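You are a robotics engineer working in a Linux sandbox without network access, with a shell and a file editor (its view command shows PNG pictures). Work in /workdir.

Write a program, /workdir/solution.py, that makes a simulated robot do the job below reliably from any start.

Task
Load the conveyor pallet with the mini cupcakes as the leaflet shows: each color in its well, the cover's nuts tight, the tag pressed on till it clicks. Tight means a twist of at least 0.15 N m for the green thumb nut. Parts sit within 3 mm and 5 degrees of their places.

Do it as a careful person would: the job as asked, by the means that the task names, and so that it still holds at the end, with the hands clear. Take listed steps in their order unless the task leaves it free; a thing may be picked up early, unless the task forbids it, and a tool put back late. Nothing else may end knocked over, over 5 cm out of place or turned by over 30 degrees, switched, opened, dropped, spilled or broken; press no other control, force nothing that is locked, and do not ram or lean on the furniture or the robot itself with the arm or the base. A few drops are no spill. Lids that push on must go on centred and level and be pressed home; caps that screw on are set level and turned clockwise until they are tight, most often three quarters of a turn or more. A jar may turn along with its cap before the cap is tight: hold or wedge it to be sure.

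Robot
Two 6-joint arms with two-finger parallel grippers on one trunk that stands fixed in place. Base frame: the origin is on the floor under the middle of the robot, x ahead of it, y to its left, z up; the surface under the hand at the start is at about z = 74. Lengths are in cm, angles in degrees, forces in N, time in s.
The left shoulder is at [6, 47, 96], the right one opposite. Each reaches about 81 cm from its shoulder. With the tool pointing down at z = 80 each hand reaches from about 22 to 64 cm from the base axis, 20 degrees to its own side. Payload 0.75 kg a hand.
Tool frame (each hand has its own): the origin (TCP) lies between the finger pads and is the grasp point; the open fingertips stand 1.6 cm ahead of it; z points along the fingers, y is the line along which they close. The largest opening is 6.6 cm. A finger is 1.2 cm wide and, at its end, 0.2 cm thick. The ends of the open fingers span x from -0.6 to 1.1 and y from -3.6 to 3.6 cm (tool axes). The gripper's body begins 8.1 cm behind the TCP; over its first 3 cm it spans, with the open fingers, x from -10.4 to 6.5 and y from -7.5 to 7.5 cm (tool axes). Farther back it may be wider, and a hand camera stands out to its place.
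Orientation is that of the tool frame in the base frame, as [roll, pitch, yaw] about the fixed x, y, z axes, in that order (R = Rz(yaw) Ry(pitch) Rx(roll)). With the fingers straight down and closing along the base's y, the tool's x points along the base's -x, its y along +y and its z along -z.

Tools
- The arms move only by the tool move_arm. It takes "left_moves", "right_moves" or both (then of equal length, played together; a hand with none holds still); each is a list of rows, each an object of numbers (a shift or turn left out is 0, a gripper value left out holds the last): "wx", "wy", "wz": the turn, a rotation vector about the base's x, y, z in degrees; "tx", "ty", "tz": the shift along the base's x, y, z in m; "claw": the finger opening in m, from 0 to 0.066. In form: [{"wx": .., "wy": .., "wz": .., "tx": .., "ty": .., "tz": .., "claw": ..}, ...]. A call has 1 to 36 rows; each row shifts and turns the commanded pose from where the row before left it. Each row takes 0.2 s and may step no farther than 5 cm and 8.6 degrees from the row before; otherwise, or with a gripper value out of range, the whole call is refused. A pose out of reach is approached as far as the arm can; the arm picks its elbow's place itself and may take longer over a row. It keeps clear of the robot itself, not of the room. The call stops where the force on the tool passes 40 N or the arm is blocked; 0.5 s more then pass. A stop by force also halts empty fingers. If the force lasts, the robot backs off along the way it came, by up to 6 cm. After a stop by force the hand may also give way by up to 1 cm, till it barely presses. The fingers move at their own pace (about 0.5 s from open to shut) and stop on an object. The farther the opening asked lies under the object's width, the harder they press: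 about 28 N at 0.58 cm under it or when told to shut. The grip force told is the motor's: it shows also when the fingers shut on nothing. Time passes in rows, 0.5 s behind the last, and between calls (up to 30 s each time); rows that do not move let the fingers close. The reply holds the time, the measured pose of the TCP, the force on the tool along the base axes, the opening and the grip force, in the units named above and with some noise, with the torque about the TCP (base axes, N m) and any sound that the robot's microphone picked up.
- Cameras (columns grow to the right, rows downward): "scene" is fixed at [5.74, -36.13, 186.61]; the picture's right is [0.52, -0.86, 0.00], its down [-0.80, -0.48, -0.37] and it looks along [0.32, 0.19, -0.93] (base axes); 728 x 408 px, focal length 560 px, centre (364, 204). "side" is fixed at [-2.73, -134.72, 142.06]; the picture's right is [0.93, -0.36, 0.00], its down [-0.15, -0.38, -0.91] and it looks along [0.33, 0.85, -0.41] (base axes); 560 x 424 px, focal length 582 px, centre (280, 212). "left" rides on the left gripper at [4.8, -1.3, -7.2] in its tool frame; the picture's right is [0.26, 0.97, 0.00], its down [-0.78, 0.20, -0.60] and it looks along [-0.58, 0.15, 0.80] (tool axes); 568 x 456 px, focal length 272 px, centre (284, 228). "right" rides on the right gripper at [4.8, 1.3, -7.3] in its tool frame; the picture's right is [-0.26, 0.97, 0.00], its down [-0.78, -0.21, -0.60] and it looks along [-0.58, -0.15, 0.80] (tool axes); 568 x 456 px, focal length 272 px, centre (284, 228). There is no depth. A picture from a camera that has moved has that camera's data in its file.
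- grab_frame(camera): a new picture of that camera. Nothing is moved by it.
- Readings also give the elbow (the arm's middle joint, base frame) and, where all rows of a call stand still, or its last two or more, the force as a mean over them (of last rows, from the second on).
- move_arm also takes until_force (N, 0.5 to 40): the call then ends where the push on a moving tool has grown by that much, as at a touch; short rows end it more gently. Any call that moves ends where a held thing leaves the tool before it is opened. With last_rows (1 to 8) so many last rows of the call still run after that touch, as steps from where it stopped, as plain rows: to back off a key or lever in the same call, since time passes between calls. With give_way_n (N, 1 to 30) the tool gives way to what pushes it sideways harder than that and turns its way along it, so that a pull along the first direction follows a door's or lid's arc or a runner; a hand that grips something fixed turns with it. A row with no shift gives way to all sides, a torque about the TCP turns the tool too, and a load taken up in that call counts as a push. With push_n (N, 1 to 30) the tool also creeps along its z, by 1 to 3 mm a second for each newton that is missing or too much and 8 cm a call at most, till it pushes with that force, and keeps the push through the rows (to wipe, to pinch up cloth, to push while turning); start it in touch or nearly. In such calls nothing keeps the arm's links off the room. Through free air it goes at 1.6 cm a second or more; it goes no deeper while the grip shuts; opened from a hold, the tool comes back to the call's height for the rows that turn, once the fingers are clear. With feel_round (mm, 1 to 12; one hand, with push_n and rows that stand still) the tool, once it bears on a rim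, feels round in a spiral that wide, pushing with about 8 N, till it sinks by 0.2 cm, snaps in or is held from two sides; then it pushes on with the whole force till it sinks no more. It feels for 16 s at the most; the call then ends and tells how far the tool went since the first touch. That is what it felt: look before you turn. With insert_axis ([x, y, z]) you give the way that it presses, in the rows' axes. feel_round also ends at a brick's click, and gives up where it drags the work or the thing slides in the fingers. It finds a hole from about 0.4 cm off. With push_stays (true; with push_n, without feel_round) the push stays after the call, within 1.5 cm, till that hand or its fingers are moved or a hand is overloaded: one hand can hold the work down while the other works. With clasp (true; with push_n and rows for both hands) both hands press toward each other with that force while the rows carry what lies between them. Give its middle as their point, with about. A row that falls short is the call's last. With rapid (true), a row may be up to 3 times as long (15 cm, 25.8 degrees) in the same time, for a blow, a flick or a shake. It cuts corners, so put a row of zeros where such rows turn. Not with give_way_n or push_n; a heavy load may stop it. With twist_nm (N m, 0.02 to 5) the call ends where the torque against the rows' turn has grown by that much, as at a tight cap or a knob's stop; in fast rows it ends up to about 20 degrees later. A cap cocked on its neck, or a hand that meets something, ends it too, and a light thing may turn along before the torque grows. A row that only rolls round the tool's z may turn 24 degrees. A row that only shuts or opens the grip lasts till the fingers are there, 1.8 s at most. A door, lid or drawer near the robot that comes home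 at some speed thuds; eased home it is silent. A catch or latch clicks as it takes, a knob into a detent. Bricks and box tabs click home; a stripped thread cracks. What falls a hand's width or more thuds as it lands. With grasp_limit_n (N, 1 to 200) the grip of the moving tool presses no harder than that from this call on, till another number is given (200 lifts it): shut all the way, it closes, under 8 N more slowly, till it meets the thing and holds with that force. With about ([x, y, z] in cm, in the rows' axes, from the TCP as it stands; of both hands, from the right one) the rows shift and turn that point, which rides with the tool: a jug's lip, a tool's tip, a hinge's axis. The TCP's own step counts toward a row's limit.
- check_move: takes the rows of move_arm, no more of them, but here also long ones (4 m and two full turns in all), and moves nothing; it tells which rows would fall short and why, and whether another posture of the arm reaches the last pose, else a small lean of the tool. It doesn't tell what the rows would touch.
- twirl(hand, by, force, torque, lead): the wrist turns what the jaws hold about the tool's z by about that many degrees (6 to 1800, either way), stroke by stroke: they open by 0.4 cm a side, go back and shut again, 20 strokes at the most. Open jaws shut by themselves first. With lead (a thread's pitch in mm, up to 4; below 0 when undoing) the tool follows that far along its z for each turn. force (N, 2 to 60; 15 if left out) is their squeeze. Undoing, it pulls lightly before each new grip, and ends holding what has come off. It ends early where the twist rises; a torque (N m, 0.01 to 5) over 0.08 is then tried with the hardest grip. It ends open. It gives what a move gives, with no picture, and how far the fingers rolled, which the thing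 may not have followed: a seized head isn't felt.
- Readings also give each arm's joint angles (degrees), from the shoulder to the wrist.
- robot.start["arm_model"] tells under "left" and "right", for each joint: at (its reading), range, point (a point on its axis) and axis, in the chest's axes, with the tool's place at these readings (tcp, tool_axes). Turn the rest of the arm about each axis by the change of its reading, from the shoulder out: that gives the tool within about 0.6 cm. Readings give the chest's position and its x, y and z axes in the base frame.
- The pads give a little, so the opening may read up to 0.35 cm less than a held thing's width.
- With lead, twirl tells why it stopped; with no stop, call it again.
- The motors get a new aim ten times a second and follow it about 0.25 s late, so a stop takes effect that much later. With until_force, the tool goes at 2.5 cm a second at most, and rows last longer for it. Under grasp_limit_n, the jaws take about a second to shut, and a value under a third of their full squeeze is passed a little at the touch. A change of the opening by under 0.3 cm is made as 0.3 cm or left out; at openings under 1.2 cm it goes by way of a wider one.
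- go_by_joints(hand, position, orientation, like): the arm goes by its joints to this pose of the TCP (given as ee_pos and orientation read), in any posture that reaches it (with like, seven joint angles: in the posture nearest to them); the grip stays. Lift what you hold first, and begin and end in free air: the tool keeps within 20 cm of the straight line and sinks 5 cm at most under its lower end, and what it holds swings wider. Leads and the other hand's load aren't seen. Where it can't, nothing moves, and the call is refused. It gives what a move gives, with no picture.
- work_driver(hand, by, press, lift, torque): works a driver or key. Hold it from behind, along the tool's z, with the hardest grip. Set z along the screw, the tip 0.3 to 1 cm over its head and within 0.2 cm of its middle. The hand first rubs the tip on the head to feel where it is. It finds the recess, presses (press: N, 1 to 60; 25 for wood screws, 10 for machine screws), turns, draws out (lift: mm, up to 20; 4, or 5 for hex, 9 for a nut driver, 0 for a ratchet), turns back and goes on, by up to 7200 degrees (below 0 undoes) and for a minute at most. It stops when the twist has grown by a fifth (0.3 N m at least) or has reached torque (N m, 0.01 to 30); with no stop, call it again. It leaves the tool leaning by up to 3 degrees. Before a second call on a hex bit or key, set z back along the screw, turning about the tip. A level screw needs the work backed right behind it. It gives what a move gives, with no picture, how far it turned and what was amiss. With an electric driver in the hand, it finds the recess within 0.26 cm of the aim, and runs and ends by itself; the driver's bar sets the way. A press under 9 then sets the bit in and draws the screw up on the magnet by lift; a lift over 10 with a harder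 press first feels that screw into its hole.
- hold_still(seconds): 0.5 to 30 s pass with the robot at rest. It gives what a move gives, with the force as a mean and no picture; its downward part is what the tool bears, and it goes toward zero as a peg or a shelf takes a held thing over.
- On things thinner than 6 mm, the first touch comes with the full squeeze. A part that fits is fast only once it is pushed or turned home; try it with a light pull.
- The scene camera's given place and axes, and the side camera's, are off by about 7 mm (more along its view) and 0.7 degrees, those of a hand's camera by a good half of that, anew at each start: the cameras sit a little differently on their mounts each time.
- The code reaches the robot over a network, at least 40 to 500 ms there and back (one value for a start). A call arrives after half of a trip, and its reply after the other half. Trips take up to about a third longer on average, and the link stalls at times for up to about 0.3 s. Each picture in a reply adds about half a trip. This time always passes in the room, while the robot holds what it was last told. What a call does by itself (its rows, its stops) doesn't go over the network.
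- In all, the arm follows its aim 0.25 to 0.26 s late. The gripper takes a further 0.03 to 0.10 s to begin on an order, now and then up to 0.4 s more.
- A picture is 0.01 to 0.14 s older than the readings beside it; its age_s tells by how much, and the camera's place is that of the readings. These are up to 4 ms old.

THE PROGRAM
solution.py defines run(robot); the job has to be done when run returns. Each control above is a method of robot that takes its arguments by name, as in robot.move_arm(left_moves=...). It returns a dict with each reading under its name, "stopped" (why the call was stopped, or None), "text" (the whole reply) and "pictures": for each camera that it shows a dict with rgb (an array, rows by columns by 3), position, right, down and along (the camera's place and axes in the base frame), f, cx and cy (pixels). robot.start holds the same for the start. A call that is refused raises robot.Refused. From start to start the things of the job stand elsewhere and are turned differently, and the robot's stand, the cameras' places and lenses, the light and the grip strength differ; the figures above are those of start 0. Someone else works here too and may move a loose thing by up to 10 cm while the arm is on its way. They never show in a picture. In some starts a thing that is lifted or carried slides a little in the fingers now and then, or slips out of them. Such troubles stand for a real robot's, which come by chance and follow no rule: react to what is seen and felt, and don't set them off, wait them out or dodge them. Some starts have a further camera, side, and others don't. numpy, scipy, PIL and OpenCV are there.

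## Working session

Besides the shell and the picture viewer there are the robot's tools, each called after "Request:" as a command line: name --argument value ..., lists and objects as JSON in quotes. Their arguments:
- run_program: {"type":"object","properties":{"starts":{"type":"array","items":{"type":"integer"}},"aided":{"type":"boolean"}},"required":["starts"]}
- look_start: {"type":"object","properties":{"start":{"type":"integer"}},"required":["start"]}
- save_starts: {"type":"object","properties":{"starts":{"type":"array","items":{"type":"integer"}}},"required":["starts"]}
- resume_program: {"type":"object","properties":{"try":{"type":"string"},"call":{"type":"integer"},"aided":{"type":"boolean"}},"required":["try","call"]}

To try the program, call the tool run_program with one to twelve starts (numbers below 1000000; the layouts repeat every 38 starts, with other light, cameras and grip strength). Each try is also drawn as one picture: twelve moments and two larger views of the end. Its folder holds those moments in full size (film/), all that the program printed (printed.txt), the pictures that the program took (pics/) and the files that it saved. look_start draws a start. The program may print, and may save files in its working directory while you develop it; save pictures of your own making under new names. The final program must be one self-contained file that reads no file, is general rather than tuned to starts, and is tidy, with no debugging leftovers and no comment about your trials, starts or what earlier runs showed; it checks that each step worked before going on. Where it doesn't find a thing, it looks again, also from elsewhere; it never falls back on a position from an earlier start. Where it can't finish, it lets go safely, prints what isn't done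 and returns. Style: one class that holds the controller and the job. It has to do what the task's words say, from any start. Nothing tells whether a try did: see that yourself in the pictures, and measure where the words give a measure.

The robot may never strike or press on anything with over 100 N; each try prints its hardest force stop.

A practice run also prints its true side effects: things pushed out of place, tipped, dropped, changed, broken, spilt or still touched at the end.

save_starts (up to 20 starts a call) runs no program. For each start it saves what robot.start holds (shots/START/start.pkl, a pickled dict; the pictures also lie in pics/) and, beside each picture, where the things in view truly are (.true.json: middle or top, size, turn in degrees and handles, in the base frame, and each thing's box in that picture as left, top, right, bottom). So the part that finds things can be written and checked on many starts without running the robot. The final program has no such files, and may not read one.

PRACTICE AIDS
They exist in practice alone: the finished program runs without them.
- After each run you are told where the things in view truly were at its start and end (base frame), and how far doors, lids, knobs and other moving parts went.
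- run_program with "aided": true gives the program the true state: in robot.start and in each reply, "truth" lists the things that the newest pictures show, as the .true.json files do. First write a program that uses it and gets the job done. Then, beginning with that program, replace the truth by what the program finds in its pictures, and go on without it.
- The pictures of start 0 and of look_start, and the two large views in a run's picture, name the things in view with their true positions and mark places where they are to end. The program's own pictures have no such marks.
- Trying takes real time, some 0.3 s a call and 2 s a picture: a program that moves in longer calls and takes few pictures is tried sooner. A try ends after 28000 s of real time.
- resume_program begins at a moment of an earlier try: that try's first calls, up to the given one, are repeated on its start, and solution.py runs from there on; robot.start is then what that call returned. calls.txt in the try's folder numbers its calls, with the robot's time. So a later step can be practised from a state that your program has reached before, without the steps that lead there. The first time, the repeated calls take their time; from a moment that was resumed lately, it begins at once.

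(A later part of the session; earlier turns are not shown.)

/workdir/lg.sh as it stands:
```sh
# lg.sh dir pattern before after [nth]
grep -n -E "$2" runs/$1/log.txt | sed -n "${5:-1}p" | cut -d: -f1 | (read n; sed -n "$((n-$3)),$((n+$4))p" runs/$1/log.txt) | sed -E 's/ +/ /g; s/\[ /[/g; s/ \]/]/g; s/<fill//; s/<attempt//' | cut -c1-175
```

```bash
cd /workdir && for d in runs/041_*; do echo $d; sed -n '/== DROP/,$p' $d/log.txt | grep -E "DROP|search.* nest|reach_for.* nest|SITS" | head -6 | sed -E 's/ +/ /g' | cut -c1-140; done; bash lg.sh 041_start2215 "== DROP" 0 75 | grep -v "search scene\|travel<"
```

```text
runs/041_start2010
== DROP [ 49.43 -24.04 82.35]
 #59 search scene nest ok p0.98 l622 s11 true [50.0, -23.5, 80.7] tilt 17 off [ 0.6 -0.36 -2.5 ]
 #71 reach_for right nest ok p0.87 l1205 s21 true [50.0, -23.5, 80.7] tilt 17 off [-0.28 -0.49 -0.3 ]
 #72 reach_for right nest ok p0.89 l1292 s2 true [50.0, -23.5, 80.7] tilt 17 off [-0.28 -0.48 -0.29]
 #73 reach_for right nest ok p0.81 l1240 s5 true [50.0, -23.5, 80.7] tilt 17 off [-0.27 -0.46 -0.26]
SITS nest True [0.02 0.02] [-0.01 0.01 0.01 -0.01 -0.02 0.01] true [48.4, -3.0, 77.8] tilt 0 off [ 0.07 -0.14 0. ]
runs/041_start2203
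== DROP [ 43.89 -24.42 82.74]
 #38 search scene nest ok p0.98 l555 s6 true [45.6, -26.3, 78.0] tilt 19 off [ 1.08 0.08 -0.7 ]
 #39 reach_for right nest ok p0.92 l1187 s3 true [45.6, -26.3, 78.0] tilt 19 off [0.72 0.26 0.17]
 #40 reach_for right nest ok p0.89 l1331 s1 true [45.6, -26.3, 78.0] tilt 19 off [0.73 0.24 0.16]
 #41 reach_for right nest ok p0.87 l1343 s2 true [45.6, -26.3, 78.0] tilt 19 off [0.75 0.21 0.12]
SITS nest True [0.06 0.08] [-0.04 -0. 0.04 -0.04 0.06 0.01] true [43.6, -5.6, 77.8] tilt 0 off [ 0.84 -0.05 0.02]
runs/041_start2207
== DROP [44.44 -8.26 82.93]
 #40 reach_for right nest ok p0.98 l1211 s1 true [44.3, -7.8, 78.8] tilt 9 off [ 0.01 -0.22 0.04] rel [7.71 1. 3.07] tl 10.1
 #41 reach_for right nest ok p0.98 l1311 s1 true [44.3, -7.8, 78.8] tilt 9 off [ 0.01 -0.21 0.03] rel [7.7 1. 3.07] tl 10.1
 #42 reach_for right nest ok p0.85 l1325 s2 true [44.3, -7.8, 78.8] tilt 9 off [ 0.02 -0.21 0.04] rel [7.71 1. 3.08] tl 9.9
SITS nest True [0.08 0.08] [-0.06 0.03 0.05 -0.06 0.04 0.03] true [42.9, -0.4, 77.8] tilt 0 off [ 0.3 -0.27 0.04]
runs/041_start2211
== DROP [ 39.77 -38.85 82.88]
 #31 search scene nest ok p1.00 l524 s1 true [40.2, -38.6, 75.8] tilt 0 off [-0.4 -0.23 -0. ]
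 #32 reach_for right nest ok p1.00 l1200 s1 true [40.2, -38.6, 75.8] tilt 0 off [-0.43 -0.24 0. ]
 #33 reach_for right nest ok p0.99 l1267 s2 true [40.2, -38.6, 75.8] tilt 0 off [-0.43 -0.22 0. ]
 #34 reach_for right nest ok p0.97 l1290 s4 true [40.2, -38.6, 75.8] tilt 0 off [-0.46 -0.24 0. ]
SITS nest True [0.09 0.08] [-0.07 0.02 0.06 -0.07 0.04 0.03] true [39.5, -2.7, 77.8] tilt 0 off [ 0.03 -0.31 0.04]
runs/041_start2215
== DROP [ 39.31 -17.1 82.64]
 #45 search scene nest ok p0.90 l573 s1 true [39.1, -17.7, 78.1] tilt 10 off [ 0.32 0.26 -0.83]
 #47 reach_for right nest ok p0.79 l1191 s8 true [39.1, -17.7, 78.1] tilt 10 off [0.03 0.24 0.04]
 #48 reach_for right nest ok p0.76 l1305 s2 true [39.1, -17.7, 78.1] tilt 10 off [0.02 0.26 0.02]
 #49 reach_for right nest ok p0.72 l1255 s3 true [39.1, -17.7, 78.1] tilt 10 off [0.01 0.24 0.01]
 #68 search scene nest BAD p0.54 l601 s1 true [39.2, -18.5, 78.7] tilt 15 off [-0.09 1.04 -0.59]
runs/041_start2219
== DROP [ 45.92 -12.02 82.96]
 #47 reach_for right nest ok p0.95 l1214 s0 true [46.0, -12.4, 77.6] tilt 3 off [-0.16 0.47 0.01] rel [7.43 0.02 1.82] tl 3.3
 #48 reach_for right nest ok p0.89 l1388 s2 true [46.0, -12.4, 77.6] tilt 3 off [-0.15 0.47 -0.01] rel [7.43 0.02 1.8 ] tl 3.3
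 #49 reach_for right nest ok p0.86 l1400 s3 true [46.0, -12.4, 77.6] tilt 3 off [-0.14 0.48 -0.02] rel [7.43 0.03 1.79] tl 3.2
SITS nest True [0.13 0.1 ] [-0.07 0.02 0.11 -0.07 0.06 0.04] true [46.2, -5.0, 77.8] tilt 0 off [-0.03 0.43 0.07]
runs/041_start2223
== DROP [ 43.06 -14.49 82.64]
 #33 reach_for right nest ok p0.96 l1187 s2 true [45.4, -14.3, 79.0] tilt 17 off [-0.32 0.12 -0.03] rel [12.98 2.07 3.25] tl 16.2
 #34 reach_for right nest ok p0.91 l1325 s1 true [45.4, -14.3, 79.0] tilt 17 off [-0.33 0.11 -0.03] rel [12.98 2.07 3.25] tl 16.2
 #35 reach_for right nest ok p0.85 l1260 s1 true [45.4, -14.3, 79.0] tilt 17 off [-0.34 0.11 -0.03] rel [12.98 2.06 3.25] tl 16.2
SITS nest True [0.05 0.04] [ 0.03 -0.03 0.02 0.03 -0.02 0.01] true [41.2, -2.0, 77.8] tilt 0 off [-0.24 0.06 0.01]
runs/041_start2227
== DROP [ 42.69 -31.02 82.77]
 #38 search scene nest ok p0.95 l704 s19 true [42.4, -31.6, 80.4] tilt 18 off [-0.48 -0.45 -2. ]
 #50 reach_for right nest ok p0.98 l1204 s16 true [42.4, -31.6, 80.4] tilt 18 off [0.19 0.4 0.14]
 #51 reach_for right nest ok p0.95 l1369 s5 true [42.4, -31.6, 80.4] tilt 18 off [0.2 0.35 0.12]
 #52 reach_for right nest ok p0.96 l1366 s6 true [42.4, -31.6, 80.4] tilt 18 off [0.22 0.29 0.11]
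SITS nest True [0.06 0.08] [-0.04 0.02 0.03 -0.04 0.07 0.01] true [46.0, -5.9, 77.8] tilt 0 off [0.14 0. 0.02]
runs/041_start2231
== DROP [ 44.25 -26.63 82.79]
 #45 search scene nest ok p1.00 l607 s2 true [44.7, -27.2, 75.8] tilt 0 off [-0.02 0.48 0.61]
 #46 reach_for right nest ok p1.00 l1142 s2 true [44.7, -27.2, 75.8] tilt 0 off [-0.02 0.28 0.08]
 #47 reach_for right nest ok p0.99 l1269 s0 true [44.7, -27.2, 75.8] tilt 0 off [-0.03 0.26 0.06]
 #48 reach_for right nest ok p0.91 l1167 s1 true [44.7, -27.2, 75.8] tilt 0 off [-0.05 0.23 0.04]
SITS nest True [0.09 0.1 ] [-0.06 0.06 0.03 -0.06 0.08 0.02] true [42.8, 1.5, 77.8] tilt 0 off [-0.1 0.31 0.02]
runs/041_start2235
== DROP [ 43.88 -18.33 84.09]
 #61 reach_for right nest ok p0.99 l1210 s1 true [43.8, -18.2, 78.9] tilt 7 off [ 0.03 0.05 -0.01] rel [7.78 1.47 3.11] tl 7.2
 #62 reach_for right nest ok p0.97 l1338 s1 true [43.8, -18.2, 78.9] tilt 7 off [ 0.04 0.06 -0.02] rel [7.78 1.48 3.1 ] tl 7.2
 #63 reach_for right nest ok p0.90 l1341 s1 true [43.8, -18.2, 78.9] tilt 7 off [ 0.05 0.06 -0.02] rel [7.77 1.48 3.09] tl 7.2
SITS nest True [0.07 0.06] [-0.04 -0.02 0.05 -0.04 -0.04 -0.01] true [42.0, -10.6, 77.8] tilt 0 off [0.17 0.03 0.01]
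== DROP [39.31 -17.1 82.64]
== FAILED fit_plate RuntimeError('TEST drop')
== MISHAP TEST drop
== WITHDRAW
t281 rise<withdraw<withdraw right [39.38 -16.73 89.58] err [-0.05 -0.08 -0.03] [-0.3 0. 0.3] F [1.9, 2.5, -0.6] w 4.25 
== survey t286
 #46 search side pink cupcake ok p0.97 l39 s3 true [28.5, -14.5, 76.7] tilt 0 off [-0.45 1.97 0.]
== fit_plate t286 nest
== take t286 nest right lean 6 cost 2.1
 #47 reach_for right nest ok p0.79 l1191 s8 true [39.1, -17.7, 78.1] tilt 10 off [0.03 0.24 0.04]
t296 reach_for<take<fetch right [38.12 -18.1 83.55] err [-0.04 -0.23 -0.13] [-0.3 0.3 -0.] F [0.5, 1.0, -0.3] w 3.04 
 #48 reach_for right nest ok p0.76 l1305 s2 true [39.1, -17.7, 78.1] tilt 10 off [0.02 0.26 0.02]
t299 reach_for<take<fetch right [39.05 -17.29 79.2] err [0.05 0.04 -0.02] [0.1 0.2 -0.1] F [-1.9, -1.2, -1.0] w 3.04 
 #49 reach_for right nest ok p0.72 l1255 s3 true [39.1, -17.7, 78.1] tilt 10 off [0.01 0.24 0.01]
t301 settle<reach_for<take right [39.05 -17.31 79.19] err [0.13 0.05 0.04] [0.4 -0.3 -0.2] F [-3.1, -2.7, 0.1] w 3.04 
t302 settle<reach_for<take right [39.05 -17.31 79.19] err [0.06 -0.03 0.01] [0.1 -0.1 0.] F [-0.5, 0.1, -1.2] w 3.04 
GRIP right nest 1.13 30.4
t306 take<fetch<set_on_studs right [39.05 -17.3 82.2] err [0.16 0.13 0.28] [0.3 -0.4 -0.2] F [-1.4, -2.0, -2.9] w 1.13 
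 #50 watch right nest ok p0.78 l969 s1 true [38.9, -17.9, 80.8] tilt 10 off [0.06 0.34 0.05] rel [0.56 0. 2.82] tl 9.3
 #51 ear_height right pallet BAD true [39.9, 2.3, 75.9] tilt 0 off [-0.09 0.25 -0.]
 #51 ear_height right nest ok p0.87 l953 s3 true [39.9, 2.2, 82.5] tilt 1 off [-0.13 0.35 0.12] rel [0.6 -0.02 2.78] tl 0.2
 #52 ear_height left pallet ok p0.74 l682 s2 true [39.9, 2.3, 75.9] tilt 0 off [-0.02 0.23 -0.]
 #52 ear_height left nest ok p0.88 l1411 s3 true [39.9, 2.2, 82.5] tilt 1 off [-0.06 0.29 0.06] rel [0.6 -0.01 2.79] tl 0.5
t320 set_on_studs<fit_plate right [39.87 2.78 82.04] err [0.03 -0.24 -0.21] [-0.2 0.2 -0.1] F [-5.9, -7.1, -1.2] w 1.13 
 #53 ear_height right pallet BAD true [39.9, 2.3, 75.9] tilt 0 off [-0.01 0.23 -0.]
 #53 ear_height right nest ok p0.86 l973 s4 true [39.9, 2.5, 81.2] tilt 7 off [-0.04 0.28 0.03] rel [0.8 -0.02 2.73] tl 6.9
 #54 ear_height left pallet ok p0.67 l462 s1 true [39.9, 2.3, 75.9] tilt 0 off [-0. 0.22 -0.]
 #54 ear_height left nest ok p0.89 l1581 s2 true [39.9, 2.5, 81.2] tilt 7 off [-0.03 0.26 0.03] rel [0.81 -0.01 2.73] tl 7.2
t323 settle<wiggle_on<set_on_studs right [39.9 2.62 80.99] err [-0.01 -0.4 -0.52] [-0.7 0.6 -0.2] F [4.8, 7.4, 0.9] w 1.13 
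t324 settle<wiggle_on<set_on_studs right [39.9 2.62 80.99] err [0.03 -0.39 -0.38] [-0.8 0.3 -0.] F [5.4, 9.3, 2.2] w 1.13 
t326 settle<wiggle_on<set_on_studs right [39.9 2.62 80.99] err [0.04 -0.38 -0.34] [-0.8 0.2 -0.1] F [0.4, 2.5, 1.6] w 1.13 
t327 settle<wiggle_on<set_on_studs right [39.9 2.62 80.99] err [0.04 -0.38 -0.34] [-0.8 0.2 -0.1] F [2.1, 4.3, 1.4] w 1.13 
 #55 ear_height right pallet BAD true [39.9, 2.3, 75.9] tilt 0 off [-0. 0.22 -0.]
 #55 ear_height right nest ok p0.75 l998 s7 true [39.9, 2.7, 80.2] tilt 10 off [-0.04 0.26 0.12] rel [1.05 -0.01 2.6] tl 9.5
 #56 ear_height left pallet ok p0.84 l480 s2 true [39.9, 2.3, 75.9] tilt 0 off [0. 0.22 -0.]
 #56 ear_height left nest ok p0.84 l1600 s1 true [39.9, 2.7, 80.2] tilt 10 off [-0.02 0.21 0.11] rel [1.06 -0.01 2.6] tl 9.7
t336 wiggle_on<set_on_studs<fit_plate right [39.92 2.38 79.6] err [-0.12 -0.41 -1.43] [-1.1 0.5 -0.1] F [0.6, 0.4, 11.6] w 1.13 
 #57 ear_height right pallet BAD true [39.9, 2.3, 75.9] tilt 0 off [0. 0.22 -0.]
 #57 ear_height right nest ok p0.74 l1088 s7 true [40.1, 2.7, 80.0] tilt 9 off [-0.04 0.27 0.1] rel [1.27 -0.02 2.4] tl 8.5
 #58 ear_height left pallet ok p0.81 l460 s0 true [39.9, 2.3, 75.9] tilt 0 off [0.01 0.23 -0.]
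 #58 ear_height left nest ok p0.81 l1697 s1 true [40.1, 2.7, 80.0] tilt 9 off [-0.04 0.25 0.05] rel [1.27 -0.02 2.4] tl 8.7
t339 settle<wiggle_on<set_on_studs right [39.91 2.19 80.84] err [0.12 -0.36 -0.38] [-0.4 0.2 -0.1] F [-1.6, 1.5, 0.8] w 1.13 
t341 settle<wiggle_on<set_on_studs right [39.91 2.19 80.84] err [0.11 -0.36 -0.4] [-0.4 0.3 -0.3] F [3.3, 8.2, 1.4] w 1.13 
t342 settle<wiggle_on<set_on_studs right [39.91 2.19 80.84] err [0.11 -0.31 -0.27] [-0.5 0.2 0.2] F [1.3, 4.2, 1.2] w 1.13 
t344 settle<wiggle_on<set_on_studs right [39.91 2.19 80.84] err [0.08 -0.33 -0.29] [-0.2 0.1 -0.2] F [4.5, 7.5, 2.0] w 1.13 
 #59 ear_height right pallet BAD true [39.9, 2.3, 75.9] tilt 0 off [0.01 0.22 -0.]
 #59 ear_height right nest ok p0.76 l1158 s6 true [39.9, 2.7, 80.2] tilt 10 off [-0.09 0.17 0.07] rel [1.47 0. 2.2] tl 9.3
 #60 ear_height left pallet ok p0.79 l474 s0 true [39.9, 2.3, 75.9] tilt 0 off [0.02 0.22 -0.]
 #60 ear_height left nest ok p0.82 l1647 s4 true [39.9, 2.7, 80.2] tilt 10 off [-0.05 0.19 0.07] rel [1.46 -0. 2.2] tl 9.5
t352 wiggle_on<set_on_studs<fit_plate right [39.84 1.92 79.39] err [-0.09 -0.4 -1.38] [-1.4 0.4 -0.3] F [-1.7, -0.5, 9.4] w 1.13 
 #61 ear_height right pallet BAD true [39.9, 2.3, 75.9] tilt 0 off [0.01 0.22 -0.]
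 #61 ear_height right nest BAD p0.16 l1142 s0 true [40.0, 2.7, 80.0] tilt 9 off [-0.1 0.14 -0.01] rel [1.46 -0. 2.2] tl 1.6
 #62 ear_height left pallet ok p1.00 l285 s1 true [39.9, 2.3, 75.9] tilt 0 off [0.01 0.22 -0.]
 #62 ear_height left nest ok p0.74 l1705 s7 true [40.0, 2.7, 80.0] tilt 9 off [-0.01 0.09 0.08] rel [1.66 -0.07 1.87] tl 8.7
t356 settle<wiggle_on<set_on_studs right [39.88 1.94 80.58] err [0.03 -0.08 -0.51] [-0.5 0.3 -0.3] F [-0.6, 2.0, 6.2] w 1.13 
t357 settle<wiggle_on<set_on_studs right [39.88 1.94 80.58] err [-0.02 -0.07 -0.41] [-0.2 0. -0.3] F [2.3, 3.0, 6.0] w 1.13 
t359 settle<wiggle_on<set_on_studs right [39.88 1.94 80.58] err [-0.01 -0.06 -0.29] [-0.3 0.2 -0.3] F [2.8, 4.6, 6.2] w 1.13 
t360 settle<wiggle_on<set_on_studs right [39.88 1.94 80.58] err [0.01 -0.06 -0.21] [-0.2 0.3 -0.2] F [-0.3, 2.9, 5.8] w 1.13 
 #63 ear_height right pallet BAD p0.22 l337 s23 true [39.9, 2.3, 75.9] tilt 0 off [0.01 0.22 -0.]
 #63 ear_height right nest BAD p0.16 l1309 s4 true [40.0, 2.5, 80.1] tilt 7 off [-0.09 0.08 0.06] rel [1.66 -0.07 1.87] tl 0.4
```

View /workdir/runs/041_start2215/film.png

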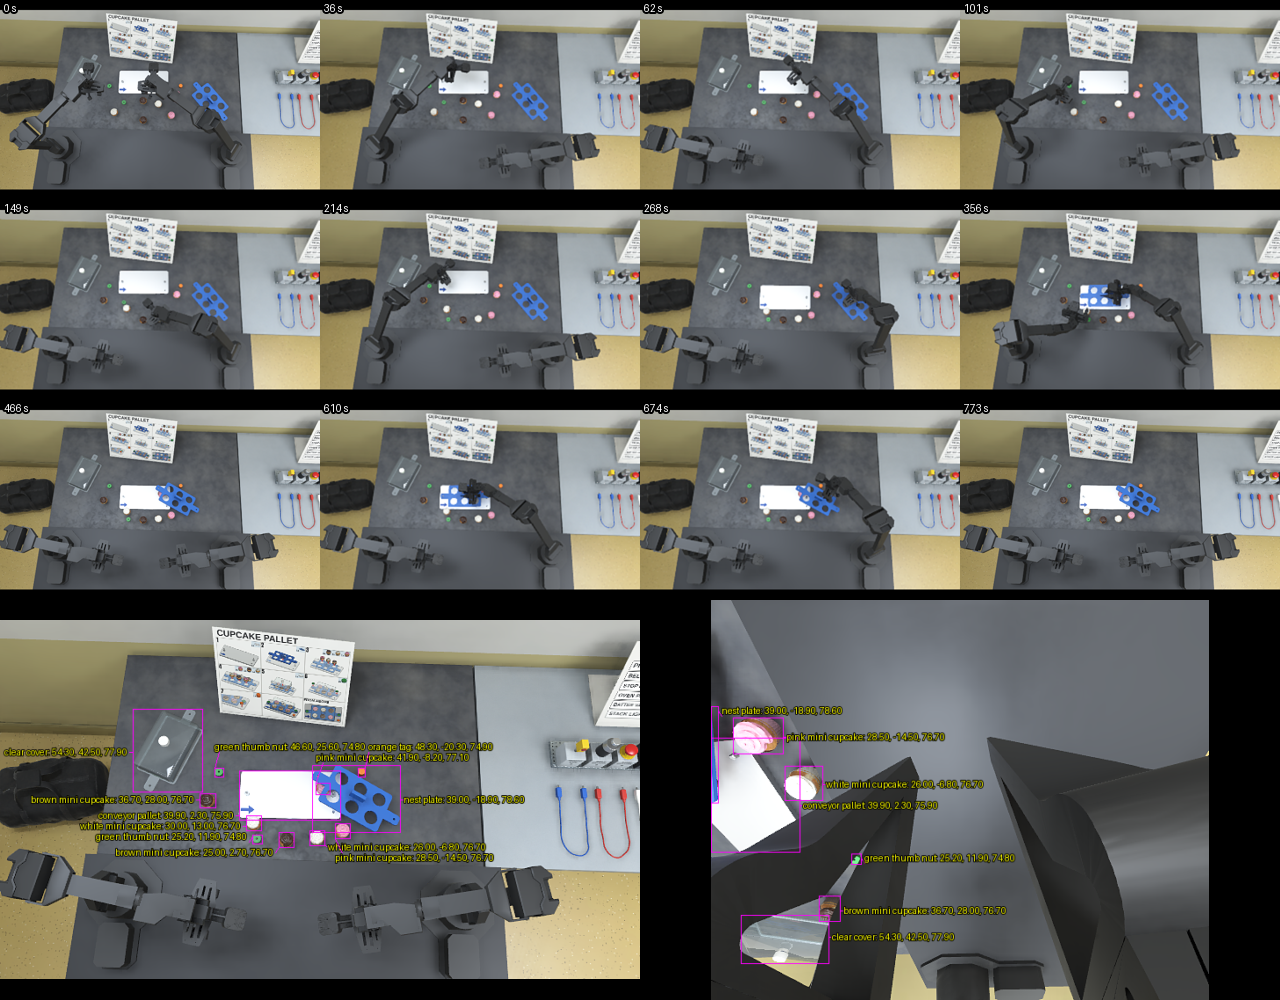

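```bash
cd /workdir && cat src/*.py > solution.py && cp solution.py sol_042.py && awk 'length>120{print FILENAME": "FNR}' solution.py; python3 -m pyflakes solution.py 2>&1 | head; python3 -c "import solution" && diff sol_037.py solution.py
```

```text
python3.13: No module named pyflakes
40a41
> SLACK_ASKEW = np.r_[0.0, 0.0, 0.3, rad([0.0, 1.5, 0.4])]  # a plate may rest on one stud
220,221c221,223
<     "light": (0, 0, 0, 1), "dark": (0, 0, 0, -1), "blue": (-1.5, 0, 1.5, 0), "green": (-1, 2, -1, 0),
<     "orange": (1.2, 0, -1.2, 0), "pink": (2, -1.5, -0.5, 0), "white": (2, -1, -1, 1), "brown": (2, -1, -1, -0.5),
---
>     "light": (0, 0, 0, 1), "pale": (0, 0, 0, 1), "dark": (0, 0, 0, -1), "blue": (-1.5, 0, 1.5, 0),
>     "green": (-1, 2, -1, 0), "orange": (1.2, 0, -1.2, 0), "pink": (2, -1.5, -0.5, 0), "white": (2, -1, -1, 1),
>     "brown": (2, -1, -1, -0.5),
240a243,244
>     if name == "pale":              # deep blue counts as dark, however it is lit
>         light = np.clip(2 - 8 * (blue - red) / level, 0, 1)
382c386
<         return [("light", points[clear], steps[clear]), ("white", *round_edge(PROFILES["knob"], eye))]
---
>         return [("pale", points[clear], steps[clear]), ("white", *round_edge(PROFILES["knob"], eye))]
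1012a1017,1022
>     def propped(self, part, pose):
>         """Whether a part that is seen at this pose must have fallen onto something."""
>         under = [apply(inv(pose) @ place, footprint(kind)) + 0.2 * UP for kind, place in self.obstacles(part)]
>         return self.over_pallet(part, pose) or part in (self.nest, self.cover) and any(
>             distance_to(SOLIDS[part.kind], points).min() < -0.1 for points in under)
> 
1022c1032
<             kept, high = (self.state.copy(), self.doubt.copy(), part.base), self.over_pallet(part, pose)
---
>             kept, high = (self.state.copy(), self.doubt.copy(), part.base), self.propped(part, pose)
1408,1411c1418,1443
<     def fit_plate(self, plate):
<         """Puts the nest or the cover over the two studs, while the other hand's camera watches the far one."""
<         if self.over_seat(plate) and self.off_seat(plate) < 0.3:
<             return
---
>     def ear_views(self, hand):
>         """Takes the hand's camera to one slanting view after another of the pallet's end on its side."""
>         end = min(apply(self.pose(self.pallet), [(0.75 * x, y, STUD_TOP) for x, y in STUDS]),
>                   key=lambda point: norm(point - SHOULDER[hand]))
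>         slant = bearing(hand, end) - yaw_of(self.pose(self.pallet))
>         across = [swing for swing in (0, -15, 15, -30, 30) if abs(np.sin(slant + rad(swing))) > 0.55]
>         self.grip(hand, OPEN)
>         return (distance for distance in (21, 25, 29) if self.aim_camera(hand, end, distance, 29, swings=across))
> 
>     def ears_off(self, plate):
>         """How far the hole in each of the plate's ears is from its seat, in the pallet's axes."""
>         holes = apply(self.relation(plate, self.pallet)[0], [(x, y, 0) for x, y in STUDS])
>         return holes[np.argsort(-holes[:, 0])] - [(x, y, SEAT[plate.kind]) for x, y in STUDS]
> 
>     def sits(self, plate, first):
>         """Looks at each of the plate's ears from its own side, and tells whether both are down over their studs."""
>         self.loosen(plate, SLACK_ASKEW)
>         seen = []
>         for hand in (first, OTHER[first]):
>             seen.append(any(self.look(hand, *self.marks(), plate)[-1] for _ in self.ear_views(hand)))
>             self.park(hand)
>         return all(seen) and norm(self.ears_off(plate), axis=1).max() < 0.55
> 
>     def set_on_studs(self, plate):
>         """Puts the nest or the cover over the studs, while the other hand's camera watches the far one.
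>         Gives the hand that watched."""
1423,1424c1455
<             ears = apply(self.relation(plate, self.pallet)[0], [(x, y, 0) for x, y in STUDS])
<             return np.inf if seen is False else ears[:, 2].max() - SEAT[plate.kind]
---
>             return np.inf if seen is False else self.ears_off(plate)[:, 2].max()
1427,1432c1458
<         end = min(apply(self.pose(self.pallet), [(0.75 * x, y, STUD_TOP) for x, y in STUDS]),
<                   key=lambda point: norm(point - SHOULDER[helper]))
<         slant = bearing(helper, end) - yaw_of(self.pose(self.pallet))
<         across = [swing for swing in (0, -15, 15, -30, 30) if abs(np.sin(slant + rad(swing))) > 0.55]
<         self.grip(helper, OPEN)
<         if not any(self.aim_camera(helper, end, distance, 29, swings=across) for distance in (21, 25, 29)):
---
>         if not any(self.ear_views(helper)):
1444c1470,1477
<         self.check_seat(helper, plate, 0.35)
---
>         return helper
> 
>     def fit_plate(self, plate):
>         if self.over_seat(plate) and self.sits(plate, HANDS[0]):
>             return
>         helper = self.set_on_studs(plate)
>         if not self.sits(plate, helper):
>             raise RuntimeError(f"the {plate.kind} doesn't sit in its place")
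```

Request:
run_program --starts '[2025,2026,2027,2028,2029,2030,2031,2032,2033,2034,2035,2036]'

```text
start 2025: the program ran to its end; ended at 1523 s after 674 calls; force stops 0; side effects: none; picture: runs/042_start2025/film.png
truly, at the start (base frame, cm): conveyor pallet middle [50.1, 3.7, 75.9], turned -88.0 degrees; nest plate middle [39.0, -39.1, 75.8], turned 40.0 degrees; pink mini cupcake middle [42.0, -17.7, 76.7], turned 99.0 degrees; white mini cupcake middle [29.2, 20.8, 76.7], turned -57.0 degrees; brown mini cupcake middle [37.3, 3.3, 76.7], turned -7.0 degrees; white mini cupcake middle [35.5, -6.3, 76.7], turned 65.0 degrees; brown mini cupcake middle [25.0, 2.7, 76.7], turned 153.0 degrees; pink mini cupcake middle [28.5, -14.5, 76.7], turned 152.0 degrees; clear cover middle [54.3, 42.5, 77.9], turned -22.0 degrees; green thumb nut middle [36.1, 15.5, 74.8], turned 86.0 degrees; green thumb nut middle [46.6, 25.6, 74.8], turned -1.0 degrees; orange tag middle [48.3, -20.3, 74.9], turned -127.0 degrees
truly, at the end (base frame, cm): conveyor pallet middle [39.9, 2.3, 75.9], turned -87.0 degrees; nest plate middle [39.9, 2.4, 77.8], turned 93.0 degrees; pink mini cupcake middle [36.7, -4.5, 77.9], turned 101.0 degrees; white mini cupcake middle [36.2, 9.0, 77.9], turned -55.0 degrees; brown mini cupcake middle [36.5, 2.2, 77.9], turned -30.0 degrees; white mini cupcake middle [43.1, 2.6, 77.9], turned 52.0 degrees; brown mini cupcake middle [43.4, -4.3, 77.9], turned 171.0 degrees; pink mini cupcake middle [42.9, 9.4, 77.9], turned -175.0 degrees; clear cover middle [39.9, 2.3, 80.5], turned -87.0 degrees; green thumb nut middle [39.2, 16.0, 77.8], turned 0.0 degrees; green thumb nut middle [40.5, -11.4, 77.8], turned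 13.0 degrees; orange tag middle [35.0, -11.8, 76.1], turned -77.0 degrees
At 86 s: the brown cupcake isn't where it should be
The pallet is loaded.

start 2026: the program ran to its end; ended at 1724 s after 779 calls; force stops 0; side effects: none; picture: runs/042_start2026/film.png
truly, at the start (base frame, cm): conveyor pallet middle [52.1, -3.8, 75.9], turned -89.0 degrees; nest plate middle [48.7, -41.4, 75.8], turned -174.0 degrees; pink mini cupcake middle [30.7, -23.1, 76.7], turned 170.0 degrees; white mini cupcake middle [31.5, 20.7, 76.7], turned -65.0 degrees; brown mini cupcake middle [39.3, -0.8, 76.7], turned -4.0 degrees; white mini cupcake middle [31.3, -3.4, 76.7], turned 174.0 degrees; brown mini cupcake middle [34.1, 7.3, 76.7], turned -23.0 degrees; pink mini cupcake middle [46.0, -24.9, 76.7], turned 75.0 degrees; clear cover middle [61.9, 28.3, 77.9], turned 0.0 degrees; green thumb nut middle [62.6, 16.7, 74.8], turned 39.0 degrees; green thumb nut middle [50.4, 17.4, 74.8], turned -134.0 degrees; orange tag middle [40.7, -8.3, 74.9], turned -83.0 degrees
truly, at the end (base frame, cm): conveyor pallet middle [43.5, -3.5, 75.9], turned -86.0 degrees; nest plate middle [43.5, -3.4, 77.8], turned -87.0 degrees; pink mini cupcake middle [40.4, -10.6, 77.9], turned 173.0 degrees; white mini cupcake middle [39.6, 3.2, 77.9], turned -62.0 degrees; brown mini cupcake middle [47.3, -10.1, 77.9], turned -3.0 degrees; white mini cupcake middle [46.7, -3.3, 77.9], turned 117.0 degrees; brown mini cupcake middle [40.1, -3.6, 77.9], turned 25.0 degrees; pink mini cupcake middle [46.6, 3.6, 77.9], turned 97.0 degrees; clear cover middle [43.5, -3.5, 80.5], turned -86.0 degrees; green thumb nut middle [44.3, -17.2, 77.8], turned 76.0 degrees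; green thumb nut middle [42.6, 10.2, 77.8], turned 110.0 degrees; orange tag middle [38.8, -17.6, 76.1], turned 31.0 degrees
At 181 s: the orange tag has shifted in the fingers
At 332 s: the nest has slid down in the fingers
At 1233 s: the right hand doesn't get to its place
The pallet is loaded.

start 2027: the program ran to its end; ended at 1499 s after 698 calls; force stops 0; side effects: none; picture: runs/042_start2027/film.png
truly, at the start (base frame, cm): conveyor pallet middle [53.6, -13.1, 75.9], turned -85.0 degrees; nest plate middle [54.3, -50.3, 75.8], turned -8.0 degrees; pink mini cupcake middle [39.5, -25.3, 76.7], turned 94.0 degrees; white mini cupcake middle [35.0, 11.0, 76.7], turned -76.0 degrees; brown mini cupcake middle [34.7, -10.6, 76.7], turned -9.0 degrees; white mini cupcake middle [55.2, 8.2, 76.7], turned -152.0 degrees; brown mini cupcake middle [35.1, -1.5, 76.7], turned -81.0 degrees; pink mini cupcake middle [29.5, -26.7, 76.7], turned 2.0 degrees; clear cover middle [53.6, 24.1, 77.9], turned 2.0 degrees; green thumb nut middle [36.0, -18.9, 74.8], turned 12.0 degrees; green thumb nut middle [44.3, 9.1, 74.8], turned -153.0 degrees; orange tag middle [44.1, -36.7, 74.9], turned 169.0 degrees
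truly, at the end (base frame, cm): conveyor pallet middle [46.4, -6.3, 75.9], turned -81.0 degrees; nest plate middle [46.4, -6.3, 77.8], turned 99.0 degrees; pink mini cupcake middle [48.8, 0.9, 77.9], turned 148.0 degrees; white mini cupcake middle [49.6, -5.8, 77.9], turned -128.0 degrees; brown mini cupcake middle [50.6, -12.6, 77.9], turned 1.0 degrees; white mini cupcake middle [41.8, -0.1, 77.9], turned -142.0 degrees; brown mini cupcake middle [43.1, -6.7, 77.9], turned -102.0 degrees; pink mini cupcake middle [44.1, -13.6, 77.9], turned 10.0 degrees; clear cover middle [46.4, -6.2, 80.5], turned -81.0 degrees; green thumb nut middle [48.6, -19.8, 77.8], turned 20.0 degrees; green thumb nut middle [44.3, 7.2, 77.8], turned 114.0 degrees; orange tag middle [43.1, -20.8, 76.1], turned -151.0 degrees
The pallet is loaded.

start 2028: the program ran to its end; ended at 1331 s after 687 calls; force stops 0; side effects: none; picture: runs/042_start2028/film.png
truly, at the start (base frame, cm): conveyor pallet middle [53.8, -11.7, 75.9], turned -91.0 degrees; nest plate middle [46.6, -44.7, 75.8], turned 172.0 degrees; pink mini cupcake middle [40.7, -20.6, 76.7], turned 102.0 degrees; white mini cupcake middle [29.4, 4.0, 76.7], turned -99.0 degrees; brown mini cupcake middle [32.8, -12.5, 76.7], turned 3.0 degrees; white mini cupcake middle [41.0, -8.1, 76.7], turned -179.0 degrees; brown mini cupcake middle [29.8, -5.3, 76.7], turned -47.0 degrees; pink mini cupcake middle [38.8, -31.2, 76.7], turned 177.0 degrees; clear cover middle [43.0, 31.2, 77.9], turned 48.0 degrees; green thumb nut middle [50.6, 9.6, 74.8], turned 22.0 degrees; green thumb nut middle [60.4, 9.2, 74.8], turned 45.0 degrees; orange tag middle [47.2, -31.8, 74.9], turned -16.0 degrees
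truly, at the end (base frame, cm): conveyor pallet middle [45.2, -5.0, 75.9], turned -87.0 degrees; nest plate middle [45.2, -5.0, 77.8], turned -87.0 degrees; pink mini cupcake middle [42.2, -12.0, 77.9], turned 100.0 degrees; white mini cupcake middle [41.5, 1.5, 77.9], turned -81.0 degrees; brown mini cupcake middle [48.9, -11.6, 77.9], turned -8.0 degrees; white mini cupcake middle [48.5, -4.7, 77.9], turned 149.0 degrees; brown mini cupcake middle [41.8, -5.2, 77.9], turned -74.0 degrees; pink mini cupcake middle [48.2, 2.1, 77.9], turned -153.0 degrees; clear cover middle [45.3, -5.1, 80.5], turned 93.0 degrees; green thumb nut middle [46.1, -18.7, 77.8], turned 135.0 degrees; green thumb nut middle [44.4, 8.7, 77.8], turned -38.0 degrees; orange tag middle [40.5, -19.1, 76.1], turned 47.0 degrees
The pallet is loaded.

start 2029: the program ran to its end; ended at 1329 s after 674 calls; force stops 0; side effects: none; picture: runs/042_start2029/film.png
truly, at the start (base frame, cm): conveyor pallet middle [50.3, -7.7, 75.9], turned -92.0 degrees; nest plate middle [47.0, -43.0, 75.8], turned -2.0 degrees; pink mini cupcake middle [30.5, -19.7, 76.7], turned 80.0 degrees; white mini cupcake middle [33.9, 10.6, 76.7], turned 12.0 degrees; brown mini cupcake middle [30.2, -5.1, 76.7], turned -173.0 degrees; white mini cupcake middle [36.5, -12.4, 76.7], turned 51.0 degrees; brown mini cupcake middle [33.0, 2.4, 76.7], turned -3.0 degrees; pink mini cupcake middle [41.7, -30.6, 76.7], turned 49.0 degrees; clear cover middle [41.6, 32.5, 77.9], turned 106.0 degrees; green thumb nut middle [50.8, 12.2, 74.8], turned 48.0 degrees; green thumb nut middle [62.6, -5.0, 74.8], turned -58.0 degrees; orange tag middle [62.3, -15.5, 74.9], turned 6.0 degrees
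truly, at the end (base frame, cm): conveyor pallet middle [46.3, -5.2, 75.9], turned -87.0 degrees; nest plate middle [46.2, -5.1, 77.8], turned 93.0 degrees; pink mini cupcake middle [43.0, -12.1, 77.9], turned 81.0 degrees; white mini cupcake middle [42.5, 1.6, 77.9], turned 30.0 degrees; brown mini cupcake middle [42.9, -5.4, 77.9], turned 160.0 degrees; white mini cupcake middle [49.6, -5.0, 77.9], turned -51.0 degrees; brown mini cupcake middle [49.9, -11.9, 77.9], turned -16.0 degrees; pink mini cupcake middle [49.2, 1.7, 77.9], turned 51.0 degrees; clear cover middle [46.4, -5.2, 80.5], turned 93.0 degrees; green thumb nut middle [45.5, 8.5, 77.8], turned -19.0 degrees; green thumb nut middle [47.0, -18.8, 77.8], turned -37.0 degrees; orange tag middle [41.4, -19.2, 76.1], turned 24.0 degrees
At 74 s: the white cupcake has slid down in the fingers
The pallet is loaded.

start 2030: the program ran to its end; ended at 1430 s after 719 calls; force stops 0; side effects: none; picture: runs/042_start2030/film.png
truly, at the start (base frame, cm): conveyor pallet middle [53.0, -7.8, 75.9], turned -91.0 degrees; nest plate middle [64.4, -35.9, 75.8], turned -8.0 degrees; pink mini cupcake middle [39.1, -16.9, 76.7], turned -143.0 degrees; white mini cupcake middle [31.6, 11.4, 76.7], turned -175.0 degrees; brown mini cupcake middle [35.4, 1.0, 76.7], turned 15.0 degrees; white mini cupcake middle [37.1, -7.3, 76.7], turned 51.0 degrees; brown mini cupcake middle [51.6, 16.3, 76.7], turned -144.0 degrees; pink mini cupcake middle [31.1, -15.3, 76.7], turned -125.0 degrees; clear cover middle [40.1, 37.6, 77.9], turned -91.0 degrees; green thumb nut middle [65.4, 14.8, 74.8], turned -107.0 degrees; green thumb nut middle [64.5, 26.8, 74.8], turned -11.0 degrees; orange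 tag middle [41.8, 0.0, 74.9], turned 12.0 degrees
truly, at the end (base frame, cm): conveyor pallet middle [44.3, -5.3, 75.9], turned -89.0 degrees; nest plate middle [44.3, -5.2, 77.8], turned 91.0 degrees; pink mini cupcake middle [41.1, -12.2, 77.9], turned -142.0 degrees; white mini cupcake middle [40.8, 1.5, 77.9], turned -158.0 degrees; brown mini cupcake middle [47.7, -12.1, 77.9], turned 1.0 degrees; white mini cupcake middle [47.6, -5.3, 77.9], turned 18.0 degrees; brown mini cupcake middle [40.9, -5.4, 77.9], turned -143.0 degrees; pink mini cupcake middle [47.7, 1.5, 77.9], turned -125.0 degrees; clear cover middle [44.4, -5.2, 80.5], turned -89.0 degrees; green thumb nut middle [44.1, 8.4, 77.8], turned 123.0 degrees; green thumb nut middle [44.6, -19.0, 77.8], turned -35.0 degrees; orange tag middle [39.0, -19.2, 76.1], turned 60.0 degrees
The pallet is loaded.

start 2031: the program ran to its end; ended at 1654 s after 661 calls; force stops 0; side effects: none; picture: runs/042_start2031/film.png
truly, at the start (base frame, cm): conveyor pallet middle [47.8, -14.4, 75.9], turned -89.0 degrees; nest plate middle [37.3, -49.9, 75.8], turned -1.0 degrees; pink mini cupcake middle [29.3, -24.9, 76.7], turned 105.0 degrees; white mini cupcake middle [31.9, 5.6, 76.7], turned -4.0 degrees; brown mini cupcake middle [31.1, -10.5, 76.7], turned 12.0 degrees; white mini cupcake middle [27.8, -18.0, 76.7], turned 99.0 degrees; brown mini cupcake middle [31.4, -3.1, 76.7], turned -84.0 degrees; pink mini cupcake middle [43.4, -37.0, 76.7], turned 78.0 degrees; clear cover middle [40.5, 21.0, 77.9], turned -1.0 degrees; green thumb nut middle [39.9, 8.0, 74.8], turned -29.0 degrees; green thumb nut middle [55.5, 10.4, 74.8], turned -171.0 degrees; orange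 tag middle [29.6, -32.5, 74.9], turned -46.0 degrees
truly, at the end (base frame, cm): conveyor pallet middle [44.9, -5.1, 75.9], turned -84.0 degrees; nest plate middle [44.8, -5.1, 77.8], turned 96.0 degrees; pink mini cupcake middle [42.1, -12.4, 77.9], turned 110.0 degrees; white mini cupcake middle [40.9, 1.3, 77.9], turned 17.0 degrees; brown mini cupcake middle [48.9, -11.5, 77.9], turned 3.0 degrees; white mini cupcake middle [48.2, -4.6, 77.9], turned 61.0 degrees; brown mini cupcake middle [41.5, -5.4, 77.9], turned -108.0 degrees; pink mini cupcake middle [47.5, 2.1, 77.9], turned 115.0 degrees; clear cover middle [45.0, -5.1, 80.5], turned -84.0 degrees; green thumb nut middle [43.5, 8.5, 77.8], turned -127.0 degrees; green thumb nut middle [46.3, -18.7, 77.8], turned -145.0 degrees; orange tag middle [40.8, -19.4, 76.1], turned 18.0 degrees
At 232 s: the pallet isn't where it should be
The pallet is loaded.

start 2032: the program ran to its end; ended at 1524 s after 678 calls; force stops 0; side effects: none; picture: runs/042_start2032/film.png
truly, at the start (base frame, cm): conveyor pallet middle [52.0, -12.9, 75.9], turned -93.0 degrees; nest plate middle [47.2, -50.3, 75.8], turned -16.0 degrees; pink mini cupcake middle [46.3, -34.3, 76.7], turned -29.0 degrees; white mini cupcake middle [35.4, 13.4, 76.7], turned -59.0 degrees; brown mini cupcake middle [32.7, -14.8, 76.7], turned 7.0 degrees; white mini cupcake middle [30.6, -22.2, 76.7], turned 25.0 degrees; brown mini cupcake middle [29.6, -1.6, 76.7], turned -33.0 degrees; pink mini cupcake middle [33.2, -31.2, 76.7], turned -100.0 degrees; clear cover middle [57.1, 23.6, 77.9], turned -7.0 degrees; green thumb nut middle [42.3, 6.7, 74.8], turned 98.0 degrees; green thumb nut middle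 [36.1, -0.6, 74.8], turned 11.0 degrees; orange tag middle [56.7, -32.5, 74.9], turned 161.0 degrees
truly, at the end (base frame, cm): conveyor pallet middle [46.4, -4.6, 75.9], turned -88.0 degrees; nest plate middle [46.3, -4.7, 77.8], turned 92.0 degrees; pink mini cupcake middle [49.4, 2.1, 77.9], turned -11.0 degrees; white mini cupcake middle [42.7, 2.0, 77.9], turned -42.0 degrees; brown mini cupcake middle [50.0, -11.3, 77.9], turned 9.0 degrees; white mini cupcake middle [49.6, -4.6, 77.9], turned -18.0 degrees; brown mini cupcake middle [42.9, -4.8, 77.9], turned -61.0 degrees; pink mini cupcake middle [43.1, -11.6, 77.9], turned -84.0 degrees; clear cover middle [46.4, -4.6, 80.5], turned -88.0 degrees; green thumb nut middle [45.8, 9.1, 77.8], turned 25.0 degrees; green thumb nut middle [46.9, -18.3, 77.8], turned 9.0 degrees; orange tag middle [41.3, -18.6, 76.1], turned -122.0 degrees
At 289 s: the pallet isn't where it should be
The pallet is loaded.

start 2033: the program ran to its end; ended at 1233 s after 596 calls; force stops 0; side effects: none; picture: runs/042_start2033/film.png
truly, at the start (base frame, cm): conveyor pallet middle [48.5, -3.3, 75.9], turned -83.0 degrees; nest plate middle [48.5, -42.9, 75.8], turned 161.0 degrees; pink mini cupcake middle [29.5, -15.9, 76.7], turned -168.0 degrees; white mini cupcake middle [42.6, 18.8, 76.7], turned -176.0 degrees; brown mini cupcake middle [33.7, -26.1, 76.7], turned 101.0 degrees; white mini cupcake middle [27.0, -7.8, 76.7], turned 19.0 degrees; brown mini cupcake middle [32.4, 4.7, 76.7], turned -33.0 degrees; pink mini cupcake middle [41.2, -26.6, 76.7], turned 5.0 degrees; clear cover middle [40.3, 32.9, 77.9], turned -2.0 degrees; green thumb nut middle [24.8, 1.4, 74.8],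 turned 92.0 degrees; green thumb nut middle [52.6, 17.7, 74.8], turned 115.0 degrees; orange tag middle [50.8, -25.8, 74.9], turned -55.0 degrees; cupcake pallet leaflet middle [73.7, -1.1, 87.3], turned -84.0 degrees
truly, at the end (base frame, cm): conveyor pallet middle [41.5, -1.9, 75.9], turned -78.0 degrees; nest plate middle [41.4, -1.9, 77.8], turned -78.0 degrees; pink mini cupcake middle [39.5, -9.2, 77.9], turned -158.0 degrees; white mini cupcake middle [36.8, 4.2, 77.9], turned -165.0 degrees; brown mini cupcake middle [46.1, -8.0, 77.9], turned 126.0 degrees; white mini cupcake middle [44.7, -1.4, 77.9], turned -16.0 degrees; brown mini cupcake middle [38.0, -2.5, 77.9], turned 22.0 degrees; pink mini cupcake middle [43.5, 5.5, 77.9], turned 30.0 degrees; clear cover middle [41.6, -1.9, 80.5], turned -78.0 degrees; green thumb nut middle [44.2, -15.3, 77.8], turned 118.0 degrees; green thumb nut middle [38.7, 11.5, 77.8], turned 23.0 degrees; orange tag middle [38.8, -16.5, 76.1], turned 17.0 degrees
At 440 s: the cover isn't where it should be
The pallet is loaded.

start 2034: the program ran to its end; ended at 1409 s after 619 calls; force stops 0; side effects: none; picture: runs/042_start2034/film.png
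truly, at the start (base frame, cm): conveyor pallet middle [46.5, -8.5, 75.9], turned -90.0 degrees; nest plate middle [38.9, -51.2, 75.8], turned 51.0 degrees; pink mini cupcake middle [58.1, -30.0, 76.7], turned -138.0 degrees; white mini cupcake middle [42.9, 13.8, 76.7], turned 77.0 degrees; brown mini cupcake middle [31.7, 1.0, 76.7], turned -1.0 degrees; white mini cupcake middle [30.0, -11.7, 76.7], turned 63.0 degrees; brown mini cupcake middle [27.2, 12.3, 76.7], turned -91.0 degrees; pink mini cupcake middle [26.0, -22.2, 76.7], turned 170.0 degrees; clear cover middle [51.5, 31.6, 77.9], turned -19.0 degrees; green thumb nut middle [57.6, -1.2, 74.8], turned -2.0 degrees; green thumb nut middle [60.5, 10.2, 74.8], turned -95.0 degrees; orange tag middle [32.6, -21.5, 74.9], turned 22.0 degrees; cupcake pallet leaflet middle [74.8, -6.0, 87.3], turned -94.0 degrees
truly, at the end (base frame, cm): conveyor pallet middle [44.0, -7.3, 75.9], turned -87.0 degrees; nest plate middle [43.9, -7.4, 77.8], turned 93.0 degrees; pink mini cupcake middle [40.8, -14.3, 77.9], turned -76.0 degrees; white mini cupcake middle [40.2, -0.7, 77.9], turned 80.0 degrees; brown mini cupcake middle [40.5, -7.5, 77.9], turned -28.0 degrees; white mini cupcake middle [47.3, -7.2, 77.9], turned 35.0 degrees; brown mini cupcake middle [47.6, -14.0, 77.9], turned -133.0 degrees; pink mini cupcake middle [47.0, -0.5, 77.9], turned 174.0 degrees; clear cover middle [43.9, -7.4, 80.5], turned -87.0 degrees; green thumb nut middle [44.7, -21.0, 77.8], turned 50.0 degrees; green thumb nut middle [43.2, 6.4, 77.8], turned 147.0 degrees; orange tag middle [39.2, -21.4, 76.1], turned 66.0 degrees
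The pallet is loaded.

start 2035: the program ran to its end; ended at 1299 s after 648 calls; force stops 0; side effects: none; picture: runs/042_start2035/film.png
truly, at the start (base frame, cm): conveyor pallet middle [49.7, 1.2, 75.9], turned -95.0 degrees; nest plate middle [44.2, -41.4, 75.8], turned -86.0 degrees; pink mini cupcake middle [23.8, 2.6, 76.7], turned 177.0 degrees; white mini cupcake middle [32.6, 27.0, 76.7], turned -68.0 degrees; brown mini cupcake middle [33.0, 5.2, 76.7], turned -4.0 degrees; white mini cupcake middle [24.6, -4.4, 76.7], turned 172.0 degrees; brown mini cupcake middle [32.8, 18.3, 76.7], turned -24.0 degrees; pink mini cupcake middle [57.0, -23.1, 76.7], turned -141.0 degrees; clear cover middle [44.0, 41.5, 77.9], turned 4.0 degrees; green thumb nut middle [44.7, 23.8, 74.8], turned 36.0 degrees; green thumb nut middle [48.5, 29.1, 74.8], turned -124.0 degrees; orange tag middle [37.1, -13.3, 74.9], turned -27.0 degrees
truly, at the end (base frame, cm): conveyor pallet middle [39.6, -1.7, 75.9], turned -92.0 degrees; nest plate middle [39.6, -1.6, 77.8], turned -92.0 degrees; pink mini cupcake middle [43.3, 5.1, 77.9], turned 158.0 degrees; white mini cupcake middle [36.6, 5.4, 77.9], turned -85.0 degrees; brown mini cupcake middle [42.6, -8.6, 77.9], turned -23.0 degrees; white mini cupcake middle [42.9, -1.8, 77.9], turned 153.0 degrees; brown mini cupcake middle [36.3, -1.3, 77.9], turned -12.0 degrees; pink mini cupcake middle [35.8, -8.2, 77.9], turned -161.0 degrees; clear cover middle [39.7, -1.6, 80.5], turned -92.0 degrees; green thumb nut middle [40.2, 12.0, 77.8], turned -67.0 degrees; green thumb nut middle [39.1, -15.3, 77.8], turned -124.0 degrees; orange tag middle [33.5, -15.2, 76.1], turned -45.0 degrees
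At 116 s: the orange tag isn't where it should be
The pallet is loaded.

start 2036: the program ran to its end; ended at 1473 s after 648 calls; force stops 0; side effects: none; picture: runs/042_start2036/film.png
truly, at the start (base frame, cm): conveyor pallet middle [52.9, -4.4, 75.9], turned -96.0 degrees; nest plate middle [45.1, -40.9, 75.8], turned -23.0 degrees; pink mini cupcake middle [29.6, -13.5, 76.7], turned 16.0 degrees; white mini cupcake middle [33.9, 16.5, 76.7], turned -143.0 degrees; brown mini cupcake middle [33.0, 0.6, 76.7], turned -1.0 degrees; white mini cupcake middle [38.5, -9.4, 76.7], turned 63.0 degrees; brown mini cupcake middle [37.1, 7.9, 76.7], turned -43.0 degrees; pink mini cupcake middle [38.6, -17.3, 76.7], turned 84.0 degrees; clear cover middle [57.3, 32.1, 77.9], turned 12.0 degrees; green thumb nut middle [42.3, 16.7, 74.8], turned -74.0 degrees; green thumb nut middle [55.0, 16.5, 74.8], turned -175.0 degrees; orange tag middle [33.1, -20.5, 74.9], turned 7.0 degrees
truly, at the end (base frame, cm): conveyor pallet middle [45.8, -3.0, 75.9], turned -94.0 degrees; nest plate middle [45.8, -3.0, 77.8], turned 86.0 degrees; pink mini cupcake middle [49.6, 3.5, 77.9], turned 43.0 degrees; white mini cupcake middle [42.7, 4.1, 77.9], turned -148.0 degrees; brown mini cupcake middle [48.6, -10.0, 77.9], turned -19.0 degrees; white mini cupcake middle [49.0, -3.2, 77.9], turned 62.0 degrees; brown mini cupcake middle [42.3, -2.6, 77.9], turned -92.0 degrees; pink mini cupcake middle [41.9, -9.6, 77.9], turned 79.0 degrees; clear cover middle [45.7, -2.9, 80.5], turned -94.0 degrees; green thumb nut middle [46.6, 10.7, 77.8], turned -145.0 degrees; green thumb nut middle [44.9, -16.6, 77.8], turned -159.0 degrees; orange tag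 middle [39.3, -16.4, 76.1], turned 49.0 degrees
At 375 s: the white cupcake isn't where it should be
The pallet is loaded.
```

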